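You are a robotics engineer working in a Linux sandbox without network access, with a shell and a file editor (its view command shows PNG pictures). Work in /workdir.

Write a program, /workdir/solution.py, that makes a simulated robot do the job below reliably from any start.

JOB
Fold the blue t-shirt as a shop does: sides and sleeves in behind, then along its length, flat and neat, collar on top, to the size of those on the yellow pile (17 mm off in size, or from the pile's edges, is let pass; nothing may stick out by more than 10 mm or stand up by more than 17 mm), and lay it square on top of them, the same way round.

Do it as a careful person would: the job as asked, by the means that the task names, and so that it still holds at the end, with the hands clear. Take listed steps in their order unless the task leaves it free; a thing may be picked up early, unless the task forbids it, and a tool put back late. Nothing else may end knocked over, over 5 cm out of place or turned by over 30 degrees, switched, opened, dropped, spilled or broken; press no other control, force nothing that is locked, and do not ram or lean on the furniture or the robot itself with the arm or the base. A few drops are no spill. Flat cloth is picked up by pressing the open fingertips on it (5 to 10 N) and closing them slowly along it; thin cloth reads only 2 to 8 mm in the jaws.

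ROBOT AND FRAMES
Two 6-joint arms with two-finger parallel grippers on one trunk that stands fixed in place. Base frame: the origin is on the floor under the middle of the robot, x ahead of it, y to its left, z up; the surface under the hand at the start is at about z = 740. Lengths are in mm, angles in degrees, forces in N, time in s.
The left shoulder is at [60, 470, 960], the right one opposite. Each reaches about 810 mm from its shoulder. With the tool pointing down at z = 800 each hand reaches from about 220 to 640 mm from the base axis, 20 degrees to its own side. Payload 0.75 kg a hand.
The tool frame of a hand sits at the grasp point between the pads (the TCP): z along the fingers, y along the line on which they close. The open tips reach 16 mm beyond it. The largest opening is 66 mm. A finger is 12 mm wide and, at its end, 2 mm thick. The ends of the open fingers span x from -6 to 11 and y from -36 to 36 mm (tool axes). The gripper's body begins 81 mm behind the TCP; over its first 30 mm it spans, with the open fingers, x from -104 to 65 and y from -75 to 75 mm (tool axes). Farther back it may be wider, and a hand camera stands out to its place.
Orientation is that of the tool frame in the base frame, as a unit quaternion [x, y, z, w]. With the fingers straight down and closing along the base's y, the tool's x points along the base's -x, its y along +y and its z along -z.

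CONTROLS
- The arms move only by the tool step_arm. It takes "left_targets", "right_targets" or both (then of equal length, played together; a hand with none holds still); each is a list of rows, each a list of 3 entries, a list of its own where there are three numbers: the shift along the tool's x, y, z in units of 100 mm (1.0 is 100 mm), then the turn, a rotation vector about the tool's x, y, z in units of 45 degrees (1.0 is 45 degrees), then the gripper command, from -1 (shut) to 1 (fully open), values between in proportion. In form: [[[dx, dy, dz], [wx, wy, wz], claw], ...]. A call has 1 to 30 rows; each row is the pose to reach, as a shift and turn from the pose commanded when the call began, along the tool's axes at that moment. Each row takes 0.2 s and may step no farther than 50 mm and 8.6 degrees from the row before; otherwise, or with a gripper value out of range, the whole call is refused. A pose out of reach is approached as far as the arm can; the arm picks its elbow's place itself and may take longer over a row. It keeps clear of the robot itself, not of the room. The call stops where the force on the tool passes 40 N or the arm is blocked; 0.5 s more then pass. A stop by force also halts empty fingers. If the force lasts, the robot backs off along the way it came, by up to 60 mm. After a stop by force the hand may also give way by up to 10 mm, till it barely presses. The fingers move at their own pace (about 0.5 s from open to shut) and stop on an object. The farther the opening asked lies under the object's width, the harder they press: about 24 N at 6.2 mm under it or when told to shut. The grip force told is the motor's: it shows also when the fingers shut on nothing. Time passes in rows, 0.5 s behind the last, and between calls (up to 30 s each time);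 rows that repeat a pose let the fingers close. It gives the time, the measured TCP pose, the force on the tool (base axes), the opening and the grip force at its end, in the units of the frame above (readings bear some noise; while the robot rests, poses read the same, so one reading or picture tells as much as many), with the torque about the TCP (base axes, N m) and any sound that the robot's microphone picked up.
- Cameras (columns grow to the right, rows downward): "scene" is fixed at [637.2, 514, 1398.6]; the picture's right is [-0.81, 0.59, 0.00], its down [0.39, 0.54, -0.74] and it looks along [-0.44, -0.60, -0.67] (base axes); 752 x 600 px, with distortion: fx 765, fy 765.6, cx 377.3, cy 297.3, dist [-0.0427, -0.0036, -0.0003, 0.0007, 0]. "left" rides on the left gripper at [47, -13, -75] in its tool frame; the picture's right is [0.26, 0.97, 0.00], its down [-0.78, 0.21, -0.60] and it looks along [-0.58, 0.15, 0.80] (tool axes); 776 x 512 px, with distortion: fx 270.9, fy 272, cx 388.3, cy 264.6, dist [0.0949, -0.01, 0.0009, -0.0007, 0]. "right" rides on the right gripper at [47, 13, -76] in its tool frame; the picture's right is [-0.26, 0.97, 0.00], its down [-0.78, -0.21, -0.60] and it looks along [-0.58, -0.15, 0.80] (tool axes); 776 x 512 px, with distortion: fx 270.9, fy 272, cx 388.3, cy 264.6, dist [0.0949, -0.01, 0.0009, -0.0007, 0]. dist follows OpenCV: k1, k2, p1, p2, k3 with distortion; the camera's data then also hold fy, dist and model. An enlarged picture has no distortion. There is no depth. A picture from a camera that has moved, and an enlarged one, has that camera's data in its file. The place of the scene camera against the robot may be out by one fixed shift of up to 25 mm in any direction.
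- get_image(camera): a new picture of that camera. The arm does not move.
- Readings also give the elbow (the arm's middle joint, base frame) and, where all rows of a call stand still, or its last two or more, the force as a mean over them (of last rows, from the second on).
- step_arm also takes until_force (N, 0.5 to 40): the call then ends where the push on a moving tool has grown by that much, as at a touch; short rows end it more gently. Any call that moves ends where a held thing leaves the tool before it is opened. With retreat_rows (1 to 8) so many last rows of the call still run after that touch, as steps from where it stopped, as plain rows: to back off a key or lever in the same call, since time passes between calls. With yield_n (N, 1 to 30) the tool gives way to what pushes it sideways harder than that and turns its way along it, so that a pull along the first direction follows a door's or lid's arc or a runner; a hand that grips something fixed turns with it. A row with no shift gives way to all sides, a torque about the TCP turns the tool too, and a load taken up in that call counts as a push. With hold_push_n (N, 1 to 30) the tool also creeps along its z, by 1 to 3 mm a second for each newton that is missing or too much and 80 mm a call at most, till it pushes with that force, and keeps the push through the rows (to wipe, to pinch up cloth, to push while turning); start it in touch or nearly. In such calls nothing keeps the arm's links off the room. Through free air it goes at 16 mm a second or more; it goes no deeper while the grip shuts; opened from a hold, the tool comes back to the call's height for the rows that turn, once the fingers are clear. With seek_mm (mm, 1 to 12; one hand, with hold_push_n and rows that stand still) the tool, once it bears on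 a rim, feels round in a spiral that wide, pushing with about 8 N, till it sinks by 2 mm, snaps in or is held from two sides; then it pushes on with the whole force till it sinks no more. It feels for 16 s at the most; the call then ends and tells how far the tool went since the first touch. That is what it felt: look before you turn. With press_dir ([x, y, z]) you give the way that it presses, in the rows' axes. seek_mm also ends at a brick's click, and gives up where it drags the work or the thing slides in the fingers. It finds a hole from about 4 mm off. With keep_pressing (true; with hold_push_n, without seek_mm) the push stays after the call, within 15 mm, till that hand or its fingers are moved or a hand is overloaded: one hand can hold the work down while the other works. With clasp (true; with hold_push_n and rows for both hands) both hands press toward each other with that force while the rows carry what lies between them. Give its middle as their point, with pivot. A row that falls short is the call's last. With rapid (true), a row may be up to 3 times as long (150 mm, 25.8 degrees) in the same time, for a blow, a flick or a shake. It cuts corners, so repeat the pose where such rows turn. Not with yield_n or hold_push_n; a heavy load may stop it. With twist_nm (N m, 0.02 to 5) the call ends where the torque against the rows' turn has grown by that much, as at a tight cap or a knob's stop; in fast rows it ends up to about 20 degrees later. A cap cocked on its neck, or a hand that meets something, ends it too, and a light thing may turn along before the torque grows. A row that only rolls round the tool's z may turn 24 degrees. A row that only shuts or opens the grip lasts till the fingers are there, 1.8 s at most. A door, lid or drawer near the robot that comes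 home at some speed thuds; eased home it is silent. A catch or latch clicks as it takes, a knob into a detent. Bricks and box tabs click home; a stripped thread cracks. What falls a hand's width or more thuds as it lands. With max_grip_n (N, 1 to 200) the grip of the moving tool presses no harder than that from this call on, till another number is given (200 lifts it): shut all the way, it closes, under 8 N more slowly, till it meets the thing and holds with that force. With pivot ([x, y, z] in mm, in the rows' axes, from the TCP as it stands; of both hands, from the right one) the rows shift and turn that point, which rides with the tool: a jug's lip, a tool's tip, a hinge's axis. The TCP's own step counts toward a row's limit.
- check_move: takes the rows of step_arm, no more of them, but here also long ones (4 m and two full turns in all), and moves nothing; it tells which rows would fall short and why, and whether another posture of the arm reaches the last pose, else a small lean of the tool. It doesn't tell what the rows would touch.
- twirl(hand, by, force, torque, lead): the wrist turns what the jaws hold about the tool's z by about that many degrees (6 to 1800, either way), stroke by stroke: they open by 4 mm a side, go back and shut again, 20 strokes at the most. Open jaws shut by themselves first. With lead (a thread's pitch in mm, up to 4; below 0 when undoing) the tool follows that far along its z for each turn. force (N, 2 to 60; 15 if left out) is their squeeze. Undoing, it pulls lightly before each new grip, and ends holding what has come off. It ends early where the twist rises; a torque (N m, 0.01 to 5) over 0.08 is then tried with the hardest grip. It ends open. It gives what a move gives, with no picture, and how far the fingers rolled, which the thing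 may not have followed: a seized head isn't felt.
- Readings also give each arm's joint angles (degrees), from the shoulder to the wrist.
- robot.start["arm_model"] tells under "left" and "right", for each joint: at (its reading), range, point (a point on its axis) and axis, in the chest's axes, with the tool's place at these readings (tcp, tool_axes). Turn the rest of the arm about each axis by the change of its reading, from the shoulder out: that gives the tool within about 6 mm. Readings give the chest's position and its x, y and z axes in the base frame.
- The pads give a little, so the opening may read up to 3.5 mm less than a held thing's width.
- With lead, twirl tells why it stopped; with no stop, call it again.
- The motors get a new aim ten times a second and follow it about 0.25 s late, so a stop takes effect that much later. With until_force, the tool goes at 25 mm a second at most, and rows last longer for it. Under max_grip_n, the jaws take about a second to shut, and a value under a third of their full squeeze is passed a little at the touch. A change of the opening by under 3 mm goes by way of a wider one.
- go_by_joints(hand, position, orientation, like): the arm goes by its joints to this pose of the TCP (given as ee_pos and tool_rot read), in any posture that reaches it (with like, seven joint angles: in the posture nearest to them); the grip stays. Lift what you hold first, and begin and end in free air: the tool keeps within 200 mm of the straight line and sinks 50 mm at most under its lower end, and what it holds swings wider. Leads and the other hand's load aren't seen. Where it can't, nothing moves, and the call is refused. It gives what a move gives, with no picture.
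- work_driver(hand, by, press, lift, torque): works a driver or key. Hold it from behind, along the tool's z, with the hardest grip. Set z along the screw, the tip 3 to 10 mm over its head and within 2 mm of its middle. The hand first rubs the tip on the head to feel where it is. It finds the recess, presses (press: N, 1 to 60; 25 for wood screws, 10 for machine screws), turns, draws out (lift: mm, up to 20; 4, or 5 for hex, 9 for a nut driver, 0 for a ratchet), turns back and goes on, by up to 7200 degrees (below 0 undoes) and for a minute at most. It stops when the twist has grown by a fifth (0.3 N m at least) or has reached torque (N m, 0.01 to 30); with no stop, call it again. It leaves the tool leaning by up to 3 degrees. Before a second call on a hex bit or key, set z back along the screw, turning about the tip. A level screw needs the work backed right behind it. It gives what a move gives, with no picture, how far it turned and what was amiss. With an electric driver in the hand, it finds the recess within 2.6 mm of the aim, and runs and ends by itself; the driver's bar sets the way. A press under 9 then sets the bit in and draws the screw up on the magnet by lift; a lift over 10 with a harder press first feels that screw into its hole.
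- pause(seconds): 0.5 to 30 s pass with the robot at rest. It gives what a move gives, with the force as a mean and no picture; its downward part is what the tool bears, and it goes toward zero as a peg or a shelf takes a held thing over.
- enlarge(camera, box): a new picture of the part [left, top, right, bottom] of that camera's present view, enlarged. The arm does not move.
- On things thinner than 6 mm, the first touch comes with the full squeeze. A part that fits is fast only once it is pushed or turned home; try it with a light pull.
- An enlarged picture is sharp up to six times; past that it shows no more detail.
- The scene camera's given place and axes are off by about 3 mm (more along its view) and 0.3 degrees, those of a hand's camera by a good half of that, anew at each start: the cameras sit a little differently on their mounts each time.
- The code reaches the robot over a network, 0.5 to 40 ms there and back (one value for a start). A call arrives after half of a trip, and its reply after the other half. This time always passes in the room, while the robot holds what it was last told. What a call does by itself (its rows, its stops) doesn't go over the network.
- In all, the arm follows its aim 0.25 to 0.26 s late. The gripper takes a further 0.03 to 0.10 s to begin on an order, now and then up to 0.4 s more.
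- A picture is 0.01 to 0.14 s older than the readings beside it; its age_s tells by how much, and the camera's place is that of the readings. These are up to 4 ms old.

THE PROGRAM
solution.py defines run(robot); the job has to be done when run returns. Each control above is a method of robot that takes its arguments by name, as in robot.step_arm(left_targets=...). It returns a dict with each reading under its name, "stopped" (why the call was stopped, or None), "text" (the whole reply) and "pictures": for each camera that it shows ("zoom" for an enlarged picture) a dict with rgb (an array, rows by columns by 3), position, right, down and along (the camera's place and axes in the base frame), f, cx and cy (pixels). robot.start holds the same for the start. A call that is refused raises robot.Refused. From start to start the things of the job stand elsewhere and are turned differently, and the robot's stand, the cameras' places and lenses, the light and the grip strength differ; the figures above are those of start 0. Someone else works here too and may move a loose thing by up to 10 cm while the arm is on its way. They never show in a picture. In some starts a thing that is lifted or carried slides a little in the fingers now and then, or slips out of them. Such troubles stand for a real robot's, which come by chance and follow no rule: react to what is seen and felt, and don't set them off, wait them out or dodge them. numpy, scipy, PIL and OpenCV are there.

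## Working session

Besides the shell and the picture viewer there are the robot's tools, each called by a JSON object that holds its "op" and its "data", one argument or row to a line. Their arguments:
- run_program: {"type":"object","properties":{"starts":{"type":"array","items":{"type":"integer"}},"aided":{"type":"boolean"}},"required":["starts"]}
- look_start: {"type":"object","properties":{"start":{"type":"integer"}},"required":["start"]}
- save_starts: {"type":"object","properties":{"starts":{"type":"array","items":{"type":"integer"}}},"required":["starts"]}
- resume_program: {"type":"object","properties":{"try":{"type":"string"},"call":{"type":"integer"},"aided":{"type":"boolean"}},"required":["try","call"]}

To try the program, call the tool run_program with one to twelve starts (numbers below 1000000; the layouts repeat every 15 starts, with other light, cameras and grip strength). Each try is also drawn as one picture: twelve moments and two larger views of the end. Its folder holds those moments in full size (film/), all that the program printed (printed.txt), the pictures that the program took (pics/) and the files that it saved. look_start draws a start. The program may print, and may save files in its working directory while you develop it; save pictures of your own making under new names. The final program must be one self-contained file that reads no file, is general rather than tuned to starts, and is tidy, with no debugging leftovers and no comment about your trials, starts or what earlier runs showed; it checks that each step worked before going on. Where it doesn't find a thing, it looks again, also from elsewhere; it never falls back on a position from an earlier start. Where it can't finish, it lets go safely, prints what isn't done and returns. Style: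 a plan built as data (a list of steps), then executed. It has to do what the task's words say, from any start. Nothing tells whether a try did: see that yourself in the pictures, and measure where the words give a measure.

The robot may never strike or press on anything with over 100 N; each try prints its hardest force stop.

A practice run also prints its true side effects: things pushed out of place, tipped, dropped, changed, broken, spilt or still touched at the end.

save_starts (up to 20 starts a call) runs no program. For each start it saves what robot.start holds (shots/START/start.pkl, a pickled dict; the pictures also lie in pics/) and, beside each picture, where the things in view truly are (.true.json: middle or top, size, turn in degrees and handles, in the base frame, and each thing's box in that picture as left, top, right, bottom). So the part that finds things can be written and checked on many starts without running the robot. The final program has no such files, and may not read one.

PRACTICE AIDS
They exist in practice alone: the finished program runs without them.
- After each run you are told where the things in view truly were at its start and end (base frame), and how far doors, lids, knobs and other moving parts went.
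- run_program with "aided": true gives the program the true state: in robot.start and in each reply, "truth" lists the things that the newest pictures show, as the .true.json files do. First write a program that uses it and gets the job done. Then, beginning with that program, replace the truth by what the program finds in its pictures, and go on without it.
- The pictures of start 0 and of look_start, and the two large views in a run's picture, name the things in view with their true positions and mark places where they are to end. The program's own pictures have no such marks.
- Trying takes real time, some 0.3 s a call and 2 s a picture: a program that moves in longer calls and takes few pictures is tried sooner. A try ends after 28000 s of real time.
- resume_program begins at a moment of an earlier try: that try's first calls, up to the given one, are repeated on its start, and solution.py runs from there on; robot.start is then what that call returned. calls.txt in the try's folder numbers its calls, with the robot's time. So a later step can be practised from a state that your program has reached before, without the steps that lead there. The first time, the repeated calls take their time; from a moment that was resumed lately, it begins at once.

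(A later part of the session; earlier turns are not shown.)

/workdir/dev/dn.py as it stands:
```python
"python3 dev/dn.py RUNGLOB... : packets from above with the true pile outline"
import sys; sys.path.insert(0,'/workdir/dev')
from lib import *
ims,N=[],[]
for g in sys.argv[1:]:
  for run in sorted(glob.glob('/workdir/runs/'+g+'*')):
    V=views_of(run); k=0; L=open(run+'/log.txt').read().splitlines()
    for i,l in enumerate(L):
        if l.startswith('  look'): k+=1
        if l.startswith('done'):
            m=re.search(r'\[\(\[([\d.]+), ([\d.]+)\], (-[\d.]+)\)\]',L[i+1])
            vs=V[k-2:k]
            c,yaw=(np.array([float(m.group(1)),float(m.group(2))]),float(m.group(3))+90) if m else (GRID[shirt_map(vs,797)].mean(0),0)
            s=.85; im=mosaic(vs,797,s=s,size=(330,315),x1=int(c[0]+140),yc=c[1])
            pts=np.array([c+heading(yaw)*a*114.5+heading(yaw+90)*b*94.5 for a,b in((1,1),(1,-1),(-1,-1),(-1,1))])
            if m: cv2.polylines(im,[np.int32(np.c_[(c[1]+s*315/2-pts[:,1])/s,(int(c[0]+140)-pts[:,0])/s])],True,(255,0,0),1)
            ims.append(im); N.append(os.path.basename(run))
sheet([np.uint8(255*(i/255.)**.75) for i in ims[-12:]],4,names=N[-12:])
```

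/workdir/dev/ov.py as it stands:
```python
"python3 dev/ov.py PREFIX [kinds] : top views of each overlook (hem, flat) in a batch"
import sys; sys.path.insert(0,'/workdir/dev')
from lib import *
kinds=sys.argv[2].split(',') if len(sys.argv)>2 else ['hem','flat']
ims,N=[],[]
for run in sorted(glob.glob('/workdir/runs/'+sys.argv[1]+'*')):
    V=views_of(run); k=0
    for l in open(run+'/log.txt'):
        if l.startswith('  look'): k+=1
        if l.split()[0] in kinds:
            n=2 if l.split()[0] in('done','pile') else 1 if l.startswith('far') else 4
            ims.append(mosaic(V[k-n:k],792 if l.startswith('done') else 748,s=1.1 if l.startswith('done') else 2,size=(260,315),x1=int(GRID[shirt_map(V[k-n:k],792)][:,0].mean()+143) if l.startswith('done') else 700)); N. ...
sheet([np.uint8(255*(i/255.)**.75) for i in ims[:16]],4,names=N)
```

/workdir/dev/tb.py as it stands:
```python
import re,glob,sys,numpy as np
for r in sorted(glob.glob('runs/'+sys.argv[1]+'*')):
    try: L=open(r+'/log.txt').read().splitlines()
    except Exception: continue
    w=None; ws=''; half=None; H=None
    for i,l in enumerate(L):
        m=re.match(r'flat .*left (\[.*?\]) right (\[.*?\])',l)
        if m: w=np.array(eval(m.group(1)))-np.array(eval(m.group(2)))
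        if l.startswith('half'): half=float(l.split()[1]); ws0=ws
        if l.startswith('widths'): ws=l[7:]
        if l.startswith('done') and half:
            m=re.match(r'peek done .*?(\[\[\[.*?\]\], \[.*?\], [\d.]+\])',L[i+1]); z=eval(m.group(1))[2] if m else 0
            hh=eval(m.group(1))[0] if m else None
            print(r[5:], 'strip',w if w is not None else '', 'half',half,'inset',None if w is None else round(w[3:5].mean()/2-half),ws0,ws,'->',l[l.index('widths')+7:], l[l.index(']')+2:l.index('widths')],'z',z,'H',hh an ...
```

```bash
cd /workdir; python3 dev/tb.py 117; for s in 122 125 127 129 131 132; do echo "== $s"; grep -E "^=====|^SETBACK|^hem|^flat|^tuck|^sleeves|^span|^done|^neat|^half|^bulge|refused|^go_by" runs/117_start$s/log.txt | cut -c1-210 | sed 's/array//g' | grep -vE "===== (calibrate|check|lay_by|turn_over|make_room|lay_flat|tuck)"; done
```

```text
117_start129 strip [184 183 178 175 169 165 171 164] half 48.8 inset 37 [5.6, 6.2] [5.6, 4.8] -> [164, 168, 176, 190, 200, 152] [234. 206.] far,left,near,right [ 4. 10. -2.  4.]  z 819.0 H 132
117_start131 strip [172 178 177 180 183 180 184 185] half 53.4 inset 37 [6.5, 4.6] [6.5, 4.2] -> [142, 188, 192, 200, 204] [230.3 217. ] far,left,near,right [-6.  24.6  2.1  1.8]  z 822.0 H 104
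117_start132 strip [162 162 162 160 155 148 159 174] half 41.3 inset 37 [5.0, 6.0] [5.0, 4.9] -> [88, 144, 160, 172, 192, 130] [238. 198.] far,left,near,right [-13.   7.  17.   1.]  z 825.0 H 96
== 122
===== pick_up call 48 t 58.8
===== take_diagonal call 61 t 76.6
span None
span 345.4
span 453.7
===== take_sleeves call 100 t 139.5
sleeves right {'left': (87.8), 'right': (135.0)} {'left': ([257.8, 145. ]), 'right': ([ 530.4, -227.3])}
===== take_hem call 120 t 167.7
hem {'left': ([279. ,  55.1]), 'right': ([ 290.1, -240.1])} 295.4 2.1 print 0.0
===== take_hem call 140 t 196.9
hem {'left': ([567.4,  78.5]), 'right': ([264.7,  78.6])} 302.6 -90.0 print 664.0
SETBACK the robot refused a move: it found no way there; nothing moved
===== pick_up call 163 t 220.2
===== take_diagonal call 177 t 241.2
span 438.7
== 125
===== pick_up call 35 t 39.7
===== take_diagonal call 48 t 66.0
span 348.1
span 441.5
===== take_sleeves call 75 t 111.8
sleeves right {'left': (96.0), 'right': (145.2)} {'left': ([248.5, 104.9]), 'right': ([ 545.3, -241.6])}
===== take_hem call 95 t 141.0
hem {'left': ([298.3,   2.4]), 'right': ([ 304.3, -296.4])} 298.8 1.1 print 0.0
===== take_hem call 116 t 171.5
hem {'left': ([563.2,  67. ]), 'right': ([253.1,  81.6])} 310.4 -92.6 print 784.0
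===== take_hem call 134 t 192.4
hem {'left': ([556.1,  67.9]), 'right': ([253.3,  87.4])} 303.3 -93.6 print 792.0
===== pick_up call 156 t 219.0
===== take_diagonal call 171 t 244.1
span 463.0
== 127
===== pick_up call 23 t 21.1
===== take_diagonal call 36 t 48.7
span None
span 227.0
span 477.8
===== take_sleeves call 75 t 115.5
sleeves right {'left': (142.2), 'right': (143.4)} {'left': ([253.2, 205.4]), 'right': ([ 279.9, -269.9])}
===== take_hem call 94 t 147.7
hem {'left': ([293.1, 183.4]), 'right': ([ 290.8, -118.9])} 302.2 -0.4 print 1404.0
flat 193.0 [436. 382.] collar -3.9 1396.0 left [152, 154, 154, 154, 154, 176, 187, 143] right [-160, -160, -160, -160, -160, -178, -186, -161]
tuck [600. -82. 740.] [220. -89. 740.] 71.0
flat 193.0 [442. 304.] collar -25.9 1304.0 left [132, 134, 137, 138, 140, 167, 179, 141] right [-112, -104, -98, -94, -90, -90, -108, -84]
bulge 23.7
SETBACK the shirt is narrower than it should be
flat 193.0 [442. 302.] collar -25.9 1344.0 left [132, 134, 138, 138, 140, 167, 179, 141] right [-112, -103, -98, -94, -90, -90, -108, -84]
===== take_hem call 161 t 226.4
hem {'left': ([198.1, 132.1]), 'right': ([ 204. , -112.4])} 244.5 1.3 print 1352.0
SETBACK the hem does not lie spread out
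===== pick_up call 178 t 237.9
===== take_diagonal call 210 t 281.4
span 236.8
span 436.7
== 129
===== pick_up call 23 t 21.4
===== take_diagonal call 36 t 39.5
span 270.2
span 438.6
===== take_sleeves call 63 t 85.6
sleeves right {'left': (61.9), 'right': (100.9)} {'left': ([263.8, 173.9]), 'right': ([ 506.4, -153.3])}
===== take_hem call 83 t 124.1
hem {'left': ([365. , 152.8]), 'right': ([ 348.3, -148.4])} 301.6 -3.1 print 1256.0
flat 195.0 [426. 390.] collar 8.0 1272.0 left [157, 160, 160, 162, 160, 173, 193, 147] right [-158, -156, -154, -153, -152, -184, -180, -134]
tuck [584. -70. 740.] [224. -84. 740.] 72.0
flat 193.0 [428. 308.] collar -29.9 1260.0 left [140, 144, 148, 152, 153, 171, 191, 143] right [-102, -100, -96, -92, -86, -80, -78, -77]
bulge 6.6
tuck [592.  88. 740.] [218.  68. 740.] 74.0
flat 197.0 [436. 204.] collar -23.9 1280.0 left [88, 92, 92, 91, 89, 90, 98, 94] right [-96, -91, -86, -84, -80, -75, -73, -70]
bulge 9.1 6.4
===== draw_pile_near call 160 t 237.3
===== lay_on_pile call 190 t 276.8
half 48.8 2.2 51.9
done [5. 3.] [234. 206.] far,left,near,right [ 4. 10. -2.  4.] widths [164, 168, 176, 190, 200, 152]
neat False 640 4.7 10.9
SETBACK the folded shirt does not match the pile
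===== pick_up call 236 t 351.4
===== take_diagonal call 245 t 364.4
span 353.7
span 422.7
== 131
===== pick_up call 35 t 39.9
===== take_diagonal call 48 t 56.5
span 348.2
span 461.7
===== take_sleeves call 75 t 101.6
sleeves right {'left': (96.2), 'right': (139.2)} {'left': ([254.5, 125. ]), 'right': ([ 532.7, -252.8])}
===== take_hem call 96 t 130.5
hem {'left': ([271. ,   3.2]), 'right': ([ 295.5, -291.4])} 295.6 4.7 print 0.0
===== take_hem call 117 t 165.3
hem {'left': ([567.4,  78.5]), 'right': ([264.3,  79.6])} 303.0 -90.2 print 724.0
flat 231.0 [398. 430.] collar -51.9 5212.0 left [152, 134, 118, 114, 114, 118, 135] right [-164, -169, -175, -182, -246, -264, -191]
tuck [ 594. -130.  740.] [268. -95. 740.] 71.0
flat 215.0 [428. 282.] collar 38.0 2880.0 left [128, 122, 116, 113, 108, 114, 121, 74] right [-106, -112, -114, -120, -128, -134, -140, -146]
bulge 4.8
tuck [614.  26. 740.] [268.  58. 740.] 68.0
flat 219.0 [430. 216.] collar 2.8e-14 1064.0 left [77, 74, 69, 64, 60, 52, 50, 49] right [-95, -104, -108, -116, -123, -128, -134, -136]
bulge 3.9 2.4
===== draw_pile_near call 193 t 268.7
===== lay_on_pile call 223 t 307.1
half 53.4 -6.1 59.3
done [-2.8 12.3] [230.3 217. ] far,left,near,right [-6.  24.6  2.1  1.8] widths [142, 188, 192, 200, 204]
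neat False 648 3.3 1.9
SETBACK the folded shirt does not match the pile
===== pick_up call 259 t 364.5
===== take_diagonal call 269 t 378.2
span 325.1
span 342.7
span 442.7
== 132
===== pick_up call 23 t 21.2
===== take_diagonal call 36 t 40.3
span 348.9
span 424.3
===== take_sleeves call 63 t 85.9
sleeves left {'left': (122.3), 'right': (83.9)} {'left': ([509.8,  78.7]), 'right': ([ 263.9, -311.9])}
===== take_hem call 82 t 113.3
hem {'left': ([297.1, 163. ]), 'right': ([ 273.5, -139.4])} 303.2 -4.4 print 1276.0
flat 203.0 [436. 410.] collar -13.9 1288.0 left [156, 154, 154, 156, 153, 179, 195, 147] right [-152, -154, -154, -156, -156, -177, -205, -155]
tuck [602. -92. 740.] [232. -83. 740.] 69.0
flat 203.0 [442. 334.] collar -19.9 1144.0 left [142, 142, 144, 144, 144, 175, 191, 149] right [-88, -89, -94, -100, -102, -103, -115, -132]
bulge 20.9
tuck [626.  39. 740.] [230.  78. 740.] 64.0
flat 203.0 [438. 224.] collar -7.9 1148.0 left [82, 77, 70, 66, 58, 52, 47, 43] right [-80, -86, -90, -92, -96, -96, -113, -129]
bulge 5.5 20.4
===== draw_pile_near call 153 t 214.9
SETBACK a move was stopped
flat 203.0 [436. 226.] collar -7.9 1216.0 left [82, 76, 72, 68, 59, 52, 46, 45] right [-80, -86, -90, -92, -96, -96, -113, -129]
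bulge 5.8 22.6
===== draw_pile_near call 190 t 257.2
===== lay_on_pile call 208 t 280.5
half 41.3 -5.5 51.0
done [-14.   2.] [238. 198.] far,left,near,right [-13.   7.  17.   1.] widths [88, 144, 160, 172, 192, 130]
neat False 1168 3.1 9.2
SETBACK the folded shirt does not match the pile
===== pick_up call 255 t 356.2
===== take_diagonal call 264 t 369.8
span 127.6
span None
span 257.5
span 453.6
```

```bash
cd /workdir && python3 dev/dn.py 117; grep -E "^peek laid|^peek done" runs/117*/log.txt | cut -c1-330; grep -B14 "^SETBACK the robot refused" runs/117_start122/log.txt | cut -c1-220; grep -B8 "^SETBACK a move was stopped" runs/117_start132/log.txt | cut -c1-220
```

```text
runs/117_start129/log.txt:peek laid [array([316., 265., 805.]), array([314., 161., 815.])] [[[487.0, 271.0, 786.0], [492.0, 138.0, 792.0], [429.0, 213.0, 794.0], [447.0, 270.0, 791.0]], [498.0, 220.0, 784.0], 832.0] [([386.0, 210.0], -90.0)]
runs/117_start129/log.txt:peek done [array([ 313.,  250., 1056.]), array([ 331., -298., 1077.])] [[[486.0, 272.0, 786.0], [491.0, 140.0, 794.0], [428.0, 213.0, 793.0], [442.0, 272.0, 790.0]], [493.0, 226.0, 788.0], 819.0] [([386.0, 210.0], -90.0)]
runs/117_start131/log.txt:peek laid [array([320., 258., 804.]), array([317., 145., 814.])] [[[488.0, 260.0, 789.0], [452.0, 158.0, 790.0], [455.0, 158.0, 803.0], [447.0, 255.0, 804.0]], [497.0, 212.0, 783.0], 836.0] [([392.0, 199.0], -92.0)]
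runs/117_start131/log.txt:peek done [array([ 317.,  237., 1056.]), array([ 330., -299., 1075.])] [[[487.0, 263.0, 790.0], [451.0, 159.0, 789.0], [453.0, 161.0, 803.0], [443.0, 256.0, 802.0]], [489.0, 218.0, 783.0], 822.0] [([392.0, 199.0], -92.0)]
runs/117_start132/log.txt:peek laid [array([308., 238., 806.]), array([307., 150., 815.])] [[[468.0, 247.0, 789.0], [474.0, 151.0, 789.0], [464.0, 188.0, 797.0], [433.0, 235.0, 803.0]], [474.0, 249.0, 790.0], 837.0] [([386.0, 195.0], -90.0)]
runs/117_start132/log.txt:peek done [array([ 307.,  231., 1055.]), array([ 331., -298., 1077.])] [[[468.0, 247.0, 789.0], [474.0, 151.0, 789.0], [463.0, 188.0, 797.0], [432.0, 236.0, 802.0]], [473.0, 249.0, 790.0], 825.0] [([386.0, 195.0], -90.0)]
  look left 142 [[-49.3, 14.5, 53.3, 6.2, 93.8, -27.2], [0.4, 0.05, 0.05, -1.08, 0.67, -0.83]]
  truth {'own_corners': [[566.0, 61.0, 751.0], [265.0, 63.0, 762.0], [268.0, -186.0, 741.0], [621.0, -162.0, 742.0]], 'neck': [433.0, -136.0, 749.0], 'lies_open': 0.6, 'top_z': 787.0}
  look right 143 [[36.0, 7.7, 59.9, -3.0, 106.1, 13.9], [-0.06, -0.12, -0.12, 0.35, -1.44, 0.22]]
  t=203.4 r=616 #144 l [ 290.  130. 1180.] err [  5.9  -2.1 -14.1] rot 2 w 65.0 F [1.4, -1.9, 0.6] q [-56.  11.  53.  -0. 109. -36.]
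  t=203.4 r=616 #144 r [ 290. -250. 1180.] err [ 5.8  3.5 -5.9] rot 1 w 65.3 F [4.3, 3.2, 3.7] q [ 44.  -3.  71.   0. 113.  24.]
  truth {'own_corners': [[566.0, 61.0, 751.0], [265.0, 63.0, 762.0], [268.0, -186.0, 741.0], [621.0, -162.0, 742.0]], 'neck': [433.0, -136.0, 749.0], 'lies_open': 0.6, 'top_z': 787.0}
  look left 145 [[-56.0, 11.8, 54.0, 1.3, 107.9, -34.6], [0.4, 0.05, 0.05, -1.08, 0.67, -0.83]]
  truth {'own_corners': [[566.0, 61.0, 751.0], [265.0, 63.0, 762.0], [268.0, -186.0, 741.0], [621.0, -162.0, 742.0]], 'neck': [433.0, -136.0, 749.0], 'lies_open': 0.6, 'top_z': 787.0}
  look right 146 [[43.8, -0.7, 68.6, -0.6, 114.8, 23.4], [-0.06, -0.12, -0.12, 0.35, -1.44, 0.22]]
peek spread [array([ 297.,  127., 1150.]), array([ 296., -247., 1158.])] [[[566.0, 61.0, 751.0], [265.0, 63.0, 762.0], [268.0, -186.0, 741.0], [621.0, -162.0, 742.0]], [433.0, -136.0, 749.0], 787.0] [([404.0, 273.0], -87
hem {'left': array([567.4,  78.5]), 'right': array([264.7,  78.6])} 302.6 -90.0 print 664.0
  t=206.0 r=623 #148 l [546.  63. 829.] err [-50.1  -3.4  92.3] rot 7 w 65.0 F [-1.7, 1.4, 1.0] q [-47.  52.  57.  30.  52. -62.]
  t=206.0 r=623 #148 r [274.  62. 831.] err [ 51.7 -93.6 130.7] rot 7 w 65.3 F [-3.6, -6.5, -2.6] q [ 72.  50.  56. -12.  70.  71.]
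STOP None ['right hand out of reach, approached as far as the arm can: row 9 (row 9: the arm would meet the other arm; short by 42.0 mm and 1.0 degrees)']
SETBACK the robot refused a move: it found no way there; nothing moved
peek pile [array([ 311.,  347., 1059.]), array([ 330., -297., 1076.])] [[[207.0, 55.0, 742.0], [234.0, -25.0, 741.0], [583.0, -36.0, 741.0], [543.0, 48.0, 741.0]], [635.0, -2.0, 742.0], 771.0] [([384.0, 319.0], -85.0)]
  t=237.9 r=678 #172 r [ 330. -300. 1100.] err [ 0.9  2.9 -7.4] rot 2 w 65.8 F [2.7, 1.6, 0.8] q [32. -7. 91.  0. 97. 32.]
  t=237.9 r=678 #172 l [380. 447. 900.] err [ 0.5  0.1 -0.9] rot 3 w 66.0 F [1.1, -0.9, 1.7] q [ 13.   6. 121. -32.  65. 121.]
  t=239.9 r=679 #173 l [380. 449. 792.] err [-0.3  1.2 -0.1] rot 3 w 66.0 F [1.4, 0.3, 1.5] q [ 14.  22. 125. -40.  49. 135.]
  t=241.4 r=680 #174 l [381. 447. 767.] err [-3.1  2.8 -1.8] rot 3 w 66.0 F [-0.7, -0.2, 1.6] q [ 14.  26. 125. -43.  45. 139.]
peek push [array([377., 442., 751.]), array([ 330., -298., 1076.])] [[[207.0, 55.0, 742.0], [234.0, -25.0, 741.0], [583.0, -36.0, 741.0], [543.0, 48.0, 741.0]], [635.0, -2.0, 742.0], 771.0] [([384.0, 319.0], -85.0)]
  t=244.6 r=684 #176 l [381. 302. 767.] err [-0.7 53.6 -1.9] rot 2 w 66.0 F [-0.9, 0.2, 0.2] q [-12.  26. 126. -57.  36. 127.]
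STOP stopped in row 14 (left hand): the force on the tool passed its limit at 40 N (the readings are from after the stop); the commanded pose is now the measured one ['stopped in row 14 (left hand): the force on the tool
SETBACK a move was stopped
```

View /workdir/view/a.png

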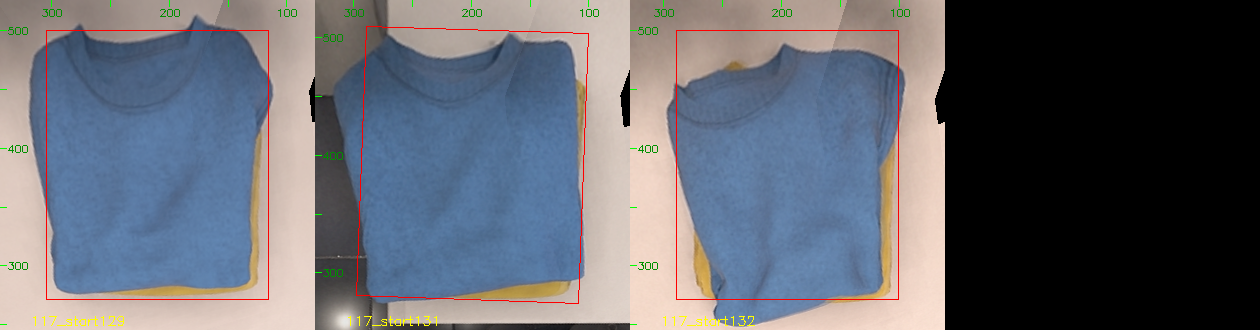

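```bash
cd /workdir && awk '/^hem/{c++} c==2||c==3' runs/117_start125/log.txt | grep -vE "truth|look" | cut -c1-190 | grep -vE "^peek" | head -64 | grep -vE " r \[" ; grep -E "pinch miss|closer|widths" runs/117_start125/log.txt | tail -12 | cut -c1-160;  awk '/^hem/{c++} c==2||c==3' runs/117_start125/log.txt | grep -E " r \[" | head -30 | cut -c1-170
```

```text
hem {'left': array([563.2,  67. ]), 'right': array([253.1,  81.6])} 310.4 -92.6 print 784.0
  t=181.5 r=577 #124 l [541.  52. 829.] err [ -5.3   0.  -11.1] rot 3 w 64.0 F [-2.8, 2.1, 1.5] q [-48.  52.  57.  29.  51. -59.]
  t=182.5 r=578 #125 l [541.  52. 794.] err [-3.3 -0.3 -7.5] rot 2 w 64.0 F [1.3, -1.1, 1.8] q [-48.  56.  57.  31.  48. -62.]
closer left [25.2 -3.3]
closer right [-4.8  5.5]
  t=183.5 r=580 #128 l [570.  49. 816.] err [ -5.7   3.6 -14.3] rot 3 w 30.0 F [-7.4, 7.8, 0.5] q [-46.  60.  44.  26.  54. -55.]
  t=185.0 r=583 #129 l [570.  49. 765.] err [-3.7  1.3 -3. ] rot 2 w 29.6 F [-5.9, 4.0, 8.5] q [-46.  65.  44.  28.  50. -58.]
pinch miss {'left': array([-0.2,  1.2,  8.6]), 'right': array([-1.1,  3.2,  5.5])}
  t=189.4 r=602 #132 l [570.  49. 765.] err [-4.7 -3.9 -3.8] rot 2 w 0.0 F [-1.3, -0.4, 7.4] q [-46.  65.  44.  28.  50. -58.]
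  t=190.7 r=607 #133 l [570.  49. 767.] err [-3.2  0.9 -5.1] rot 2 w 27.7 F [-7.7, 7.2, 9.1] q [-46.  65.  44.  28.  50. -57.]
  t=192.4 r=612 #134 l [533.  50. 867.] err [  0.3   4.1 -25. ] rot 4 w 28.1 F [7.1, -8.3, -2.3] q [-48.  48.  57.  28.  55. -58.]
===== take_hem call 134 t 192.4
  t=195.8 r=615 #135 l [ 385.  130. 1180.] err [  6.3  -2.5 -19.1] rot 4 w 65.9 F [0.2, 0.2, -2.7] q [-48.  13.  51.   5.  94. -28.]
  t=197.4 r=617 #138 l [ 290.  130. 1180.] err [  6.   -3.3 -10.5] rot 2 w 65.9 F [2.4, -2.9, 2.0] q [-56.  11.  53.  -0. 109. -36.]
hem {'left': array([556.1,  67.9]), 'right': array([253.3,  87.4])} 303.3 -93.6 print 792.0
  t=201.1 r=622 #142 l [534.  53. 829.] err [-4.5  0.7 -6.5] rot 2 w 65.9 F [2.2, -0.7, 1.8] q [-48.  51.  60.  29.  49. -60.]
  t=202.0 r=623 #143 l [534.  53. 794.] err [-5.2  1.5 -9.9] rot 3 w 65.9 F [-4.0, 4.1, 2.2] q [-48.  54.  61.  31.  46. -63.]
closer left [31.2 -3.9]
closer right [-4.6  3.6]
  t=203.0 r=627 #146 l [570.  48. 819.] err [ -5.3   2.9 -14.1] rot 3 w 30.0 F [-7.6, 7.9, 1.1] q [-46.  60.  44.  26.  54. -53.]
  t=204.6 r=630 #147 l [570.  48. 768.] err [-4.4  1.9 -6. ] rot 3 w 29.2 F [-9.4, 9.0, 9.2] q [-46.  65.  44.  28.  50. -56.]
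pinch miss {'left': array([ 1.5, -0.2,  8.8]), 'right': array([0.5, 3.1, 6.7])}
  t=212.1 r=657 #149 l [570.  48. 768.] err [-4.3 -2.3 -6.3] rot 2 w 0.0 F [-0.9, 0.0, 6.4] q [-46.  65.  44.  28.  50. -56.]
  t=213.3 r=662 #150 l [570.  48. 770.] err [-2.6  4.  -7.1] rot 3 w 27.3 F [-9.0, 6.7, 9.3] q [-46.  64.  45.  28.  50. -56.]
  t=215.1 r=668 #151 l [533.  50. 869.] err [ -2.    5.8 -26.8] rot 4 w 28.1 F [5.5, -6.5, -1.2] q [-48.  48.  57.  27.  54. -57.]
===== make_room call 151 t 215.1
  t=217.4 r=670 #152 l [ 362.  144. 1080.] err [  1.8  -2.8 -15. ] rot 2 w 64.0 F [4.6, -6.6, 3.1] q [-47.  18.  62.   0. 100. -47.]
  t=219.0 r=671 #154 l [ 362.  249. 1080.] err [  1.6  -4.2 -10.2] rot 2 w 64.0 F [4.5, -4.6, 2.4] q [-36.   3.  83.   0.  94. -36.]
pile (array([436.8, 207.9]), 4.5, array([221.7, 184.1]))
lane -120.0 -22.0
===== pick_up call 156 t 219.0
  t=222.5 r=675 #157 l [ 385.  130. 1180.] err [  1.8   0.9 -10. ] rot 2 w 64.0 F [-3.3, 5.2, -3.5] q [-48.  13.  51.   5.  94. -28.]
  t=224.1 r=678 #160 l [ 290.  130. 1180.] err [  6.4  -3.2 -11.7] rot 2 w 64.0 F [4.5, -4.6, 4.4] q [-56.  11.  53.  -0. 109. -36.]
  t=228.8 r=683 #164 l [539.  62. 830.] err [-3.2  1.  -5.7] rot 1 w 64.0 F [1.2, -1.8, 1.7] q [-37.  51.  57. -14.  51.  34.]
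  t=229.7 r=684 #165 l [539.  62. 795.] err [-2.9  0.8 -6.9] rot 1 w 64.0 F [1.6, -0.8, 2.2] q [-37.  54.  58. -15.  47.  35.]
  t=231.0 r=685 #166 l [542.  61. 817.] err [ -8.2   3.6 -24. ] rot 3 w 40.2 F [2.7, -2.9, -1.5] q [-37.  53.  56. -14.  51.  34.]
  t=232.5 r=688 #167 l [542.  61. 766.] err [-2.5  1.3 -6. ] rot 1 w 40.2 F [-2.6, 1.2, 3.6] q [-37.  57.  57. -15.  45.  36.]
  t=233.2 r=691 #168 l [542.  61. 762.] err [-1.5 -0.1 -1.3] rot 1 w 40.2 F [-1.9, 1.2, 6.2] q [-37.  58.  57. -15.  45.  36.]
  t=234.2 r=694 #169 l [542.  61. 758.] err [-1.3 -1.7  1.4] rot 0 w 40.2 F [-7.4, 5.7, 10.4] q [-37.  58.  57. -15.  45.  36.]
pinch miss {'left': array([ 1.7, -2.7,  4.5])}
  t=241.1 r=717 #170 l [542.  61. 758.] err [-2.1 -3.6  1.5] rot 0 w 7.0 F [-4.4, 2.8, 9.7] q [-37.  58.  57. -15.  45.  36.]
  t=244.1 r=727 #171 l [ 490.   -1. 1080.] err [  3.2   1.1 -35.6] rot 4 w 3.5 F [0.9, -0.1, -4.6] q [-48.  30.  54.   0.  52.  -0.]
pinch miss {'left': array([ 0.1, -1.6,  1.3]), 'right': array([0.1, 0.7, 1.7])}
closer left [-1.4 -1.4]
closer right [ 0.2 -2.3]
pinch miss {'left': array([-1.1, -0.1,  0.1]), 'right': array([-0.8, -0.9,  2. ])}
widths [3.1, 3.1]
closer left [25.2 -3.3]
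closer right [-4.8  5.5]
pinch miss {'left': array([-0.2,  1.2,  8.6]), 'right': array([-1.1,  3.2,  5.5])}
closer left [31.2 -3.9]
closer right [-4.6  3.6]
pinch miss {'left': array([ 1.5, -0.2,  8.8]), 'right': array([0.5, 3.1, 6.7])}
pinch miss {'left': array([ 1.7, -2.7,  4.5])}
  t=181.5 r=577 #124 r [268.  63. 831.] err [  2.3  -6.7 -10.5] rot 2 w 65.1 F [-3.1, -5.9, 0.9] q [ 65.  50.  55.  12.  71. 104.]
  t=182.5 r=578 #125 r [268.  63. 796.] err [ 3.8 -3.8 -7. ] rot 2 w 65.1 F [0.8, 1.7, 0.9] q [ 65.  53.  57.  12.  67. 103.]
  t=183.5 r=580 #128 r [259.  73. 818.] err [ -0.4  -6.9 -15.7] rot 3 w 30.4 F [-2.6, -5.9, 0.3] q [ 66.  53.  53.  12.  71. 105.]
  t=185.0 r=583 #129 r [259.  73. 767.] err [ 2.5 -2.1 -4.2] rot 1 w 30.4 F [0.4, -1.8, 4.7] q [ 66.  57.  54.  13.  65. 104.]
  t=185.8 r=587 #130 r [259.  73. 763.] err [ 2.6 -1.6 -1.6] rot 1 w 30.4 F [0.2, -0.2, 6.8] q [ 66.  58.  54.  13.  65. 104.]
  t=186.5 r=591 #131 r [259.  73. 759.] err [ 2.7 -0.8  2.5] rot 1 w 30.0 F [-1.5, -5.6, 12.1] q [ 66.  58.  54.  13.  64. 103.]
  t=189.4 r=602 #132 r [259.  73. 759.] err [3.8 1.5 2.6] rot 1 w 2.0 F [2.6, 3.7, 12.0] q [ 66.  58.  54.  13.  64. 103.]
  t=190.7 r=607 #133 r [259.  73. 761.] err [1.9 1.4 0.5] rot 1 w 27.7 F [2.4, 3.3, 9.9] q [ 66.  58.  54.  13.  64. 103.]
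  t=192.4 r=612 #134 r [270.  63. 869.] err [ -7.6  -6.7 -27.4] rot 4 w 28.1 F [0.2, -0.1, -3.6] q [ 65.  48.  52.  12.  77. 105.]
  t=195.8 r=615 #135 r [ 385. -290. 1180.] err [ 2.3  4.9 -9.7] rot 2 w 65.9 F [2.7, 2.0, 1.4] q [ 30.   0.  67.  -2. 103.   9.]
  t=197.4 r=617 #138 r [ 290. -290. 1180.] err [ 4.   1.5 -5.6] rot 2 w 65.9 F [4.0, 2.4, 2.8] q [ 38.  -9.  76.   0. 112.  18.]
  t=201.1 r=622 #142 r [267.  68. 831.] err [ -0.5  -8.1 -11.7] rot 3 w 65.9 F [-3.0, -8.0, 0.6] q [ 65.  50.  55.  12.  70. 110.]
  t=202.0 r=623 #143 r [267.  68. 796.] err [ 1.8 -5.1 -6.2] rot 2 w 65.9 F [0.1, 0.6, 1.6] q [ 65.  53.  56.  12.  66. 109.]
  t=203.0 r=627 #146 r [261.  77. 817.] err [ -0.4  -6.9 -12.1] rot 3 w 30.4 F [-3.6, -8.1, 0.5] q [ 66.  53.  53.  12.  70. 111.]
  t=204.6 r=630 #147 r [261.  77. 766.] err [ 1.6 -4.  -4.2] rot 2 w 30.0 F [-1.3, -4.1, 6.1] q [ 66.  57.  54.  12.  64. 110.]
  t=205.3 r=633 #148 r [261.  77. 762.] err [ 2.3 -2.1  0.5] rot 2 w 30.0 F [-1.6, -5.2, 8.8] q [ 66.  58.  54.  12.  64. 110.]
  t=212.1 r=657 #149 r [261.  77. 762.] err [ 2.2 -0.1 -0.8] rot 1 w 2.3 F [2.2, 2.9, 7.8] q [ 66.  58.  54.  12.  64. 110.]
  t=213.3 r=662 #150 r [261.  77. 764.] err [ 0.3 -0.8 -2.1] rot 1 w 28.1 F [-2.5, -4.4, 7.5] q [ 66.  58.  54.  12.  64. 110.]
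  t=215.1 r=668 #151 r [271.  66. 872.] err [ -6.7  -4.8 -29. ] rot 4 w 28.5 F [-0.3, -0.2, -2.3] q [ 65.  48.  52.  11.  76. 111.]
  t=222.5 r=675 #157 r [ 385. -290. 1180.] err [ 4.8  4.7 -9. ] rot 2 w 65.9 F [3.8, 3.5, 3.6] q [ 30.   0.  67.  -2. 103.   9.]
  t=224.1 r=678 #160 r [ 290. -290. 1180.] err [ 4.1  1.8 -5.1] rot 1 w 65.9 F [3.9, 1.9, 3.8] q [ 38.  -9.  76.   0. 112.  18.]
  t=225.8 r=681 #163 r [ 330. -300. 1100.] err [-2.6  3.3 -1.2] rot 1 w 65.9 F [0.6, 0.6, 2.7] q [32. -7. 91.  0. 97. 32.]
  t=248.1 r=741 #172 r [ 400. -290. 1020.] err [-1.2  2.4 -8.4] rot 3 w 65.9 F [3.6, 2.5, -1.2] q [ 28. -20. 146.   0. -15.   0.]
  t=250.2 r=747 #173 r [ 349. -100.  939.] err [ -2.5  -3.6 -10.5] rot 2 w 65.9 F [-1.7, -2.1, 1.1] q [ 52.  14. 138.   0. -51.   0.]
  t=252.2 r=755 #175 r [ 453. -256.  934.] err [-3.3  1.1 -7.6] rot 3 w 65.9 F [-3.8, -0.1, 2.1] q [  6.  18. 128. -71. -64.  32.]
  t=254.3 r=764 #177 r [ 313. -152.  917.] err [ 0.4 -2.5 -9.5] rot 3 w 65.9 F [3.6, 1.8, -4.1] q [ 51.  13. 151.   0. -63.   0.]
  t=256.6 r=774 #179 r [402. -38. 912.] err [ -1.5  -4.3 -10.6] rot 2 w 65.9 F [-2.1, -3.1, 1.0] q [ 52.  28. 120.   0. -47.  -0.]
  t=262.1 r=790 #180 r [402. -38. 912.] err [-1.4 -2.5 -9.7] rot 2 w 4.7 F [-1.3, -1.9, 1.5] q [ 52.  28. 120.   0. -47.  -0.]
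  t=265.1 r=804 #181 r [ 470. -267. 1230.] err [  2.3   5.9 -18.8] rot 3 w 4.7 F [-0.2, 0.8, -3.5] q [26. -1. 67.  0. 74.  0.]
```

```bash
cd /workdir && grep -E "^peek flat" runs/117_start127/log.txt runs/117_start132/log.txt runs/117_start131/log.txt | cut -c1-30,100-300; grep -E "^peek up" runs/117_start127/log.txt runs/117_start132/log.txt | cut -c1-300; python3 dev/ov.py 117 flat
```

```text
runs/117_start127/log.txt:peek[198.0, 160.0, 747.0], [209.0, -148.0, 745.0], [510.0, -150.0, 741.0], [544.0, 159.0, 741.0]], [621.0, -3.0, 742.0], 770.0] [([399.0, 338.0], -90.0)]
runs/117_start127/log.txt:peek[198.0, 138.0, 748.0], [224.0, -93.0, 744.0], [557.0, -106.0, 743.0], [541.0, 150.0, 741.0]], [628.0, -10.0, 743.0], 765.0] [([399.0, 338.0], -90.0)]
runs/117_start127/log.txt:peek[198.0, 138.0, 748.0], [224.0, -93.0, 744.0], [557.0, -106.0, 743.0], [541.0, 150.0, 741.0]], [628.0, -10.0, 743.0], 765.0] [([399.0, 338.0], -90.0)]
runs/117_start132/log.txt:peek[212.0, 160.0, 743.0], [212.0, -150.0, 750.0], [576.0, -193.0, 756.0], [529.0, 179.0, 741.0]], [632.0, -15.0, 742.0], 770.0] [([410.0, 312.0], -83.0)]
runs/117_start132/log.txt:peek[213.0, 146.0, 742.0], [222.0, -25.0, 742.0], [580.0, -37.0, 741.0], [529.0, 179.0, 741.0]], [636.0, -21.0, 742.0], 768.0] [([410.0, 312.0], -83.0)]
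runs/117_start132/log.txt:peek[207.0, 55.0, 742.0], [234.0, -25.0, 741.0], [583.0, -36.0, 741.0], [543.0, 48.0, 741.0]], [635.0, -2.0, 742.0], 771.0] [([410.0, 312.0], -83.0)]
runs/117_start132/log.txt:peek[207.0, 55.0, 742.0], [234.0, -25.0, 741.0], [583.0, -36.0, 741.0], [543.0, 48.0, 741.0]], [635.0, -2.0, 742.0], 771.0] [([385.0, 234.0], -90.0)]
runs/117_start131/log.txt:peek[241.0, 159.0, 717.0], [233.0, -142.0, 686.0], [522.0, -261.0, 742.0], [562.0, 129.0, 745.0]], [621.0, -45.0, 744.0], 801.0] [([447.0, 208.0], -90.0)]
runs/117_start131/log.txt:peek[238.0, 123.0, 709.0], [239.0, -46.0, 754.0], [559.0, -114.0, 741.0], [561.0, 131.0, 746.0]], [631.0, -54.0, 742.0], 794.0] [([447.0, 208.0], -90.0)]
runs/117_start131/log.txt:peek[234.0, 30.0, 713.0], [245.0, -38.0, 756.0], [562.0, -110.0, 741.0], [565.0, 36.0, 741.0]], [636.0, -45.0, 742.0], 768.0] [([447.0, 208.0], -90.0)]
runs/117_start127/log.txt:peek up [array([213.,  41., 833.]), array([602.,  54., 867.])] [[[201.0, 143.0, 748.0], [211.0, 21.0, 798.0], [545.0, -12.0, 741.0], [540.0, 155.0, 741.0]], [624.0, 61.0, 802.0], 879.0] [([399.0, 338.0], -90.0)]
runs/117_start132/log.txt:peek up [array([230.,  46., 833.]), array([603.,  47., 869.])] [[[220.0, 148.0, 742.0], [229.0, 38.0, 766.0], [582.0, 5.0, 752.0], [529.0, 179.0, 741.0]], [643.0, 32.0, 797.0], 879.0] [([410.0, 312.0], -83.0)]
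runs/117_start132/log.txt:peek up [array([629., -50., 869.]), array([223., -44., 826.])] [[[200.0, -28.0, 786.0], [239.0, -25.0, 742.0], [588.0, -40.0, 741.0], [542.0, 23.0, 745.0]], [634.0, -98.0, 843.0], 881.0] [([410.0, 312.0], -83.0)]
```

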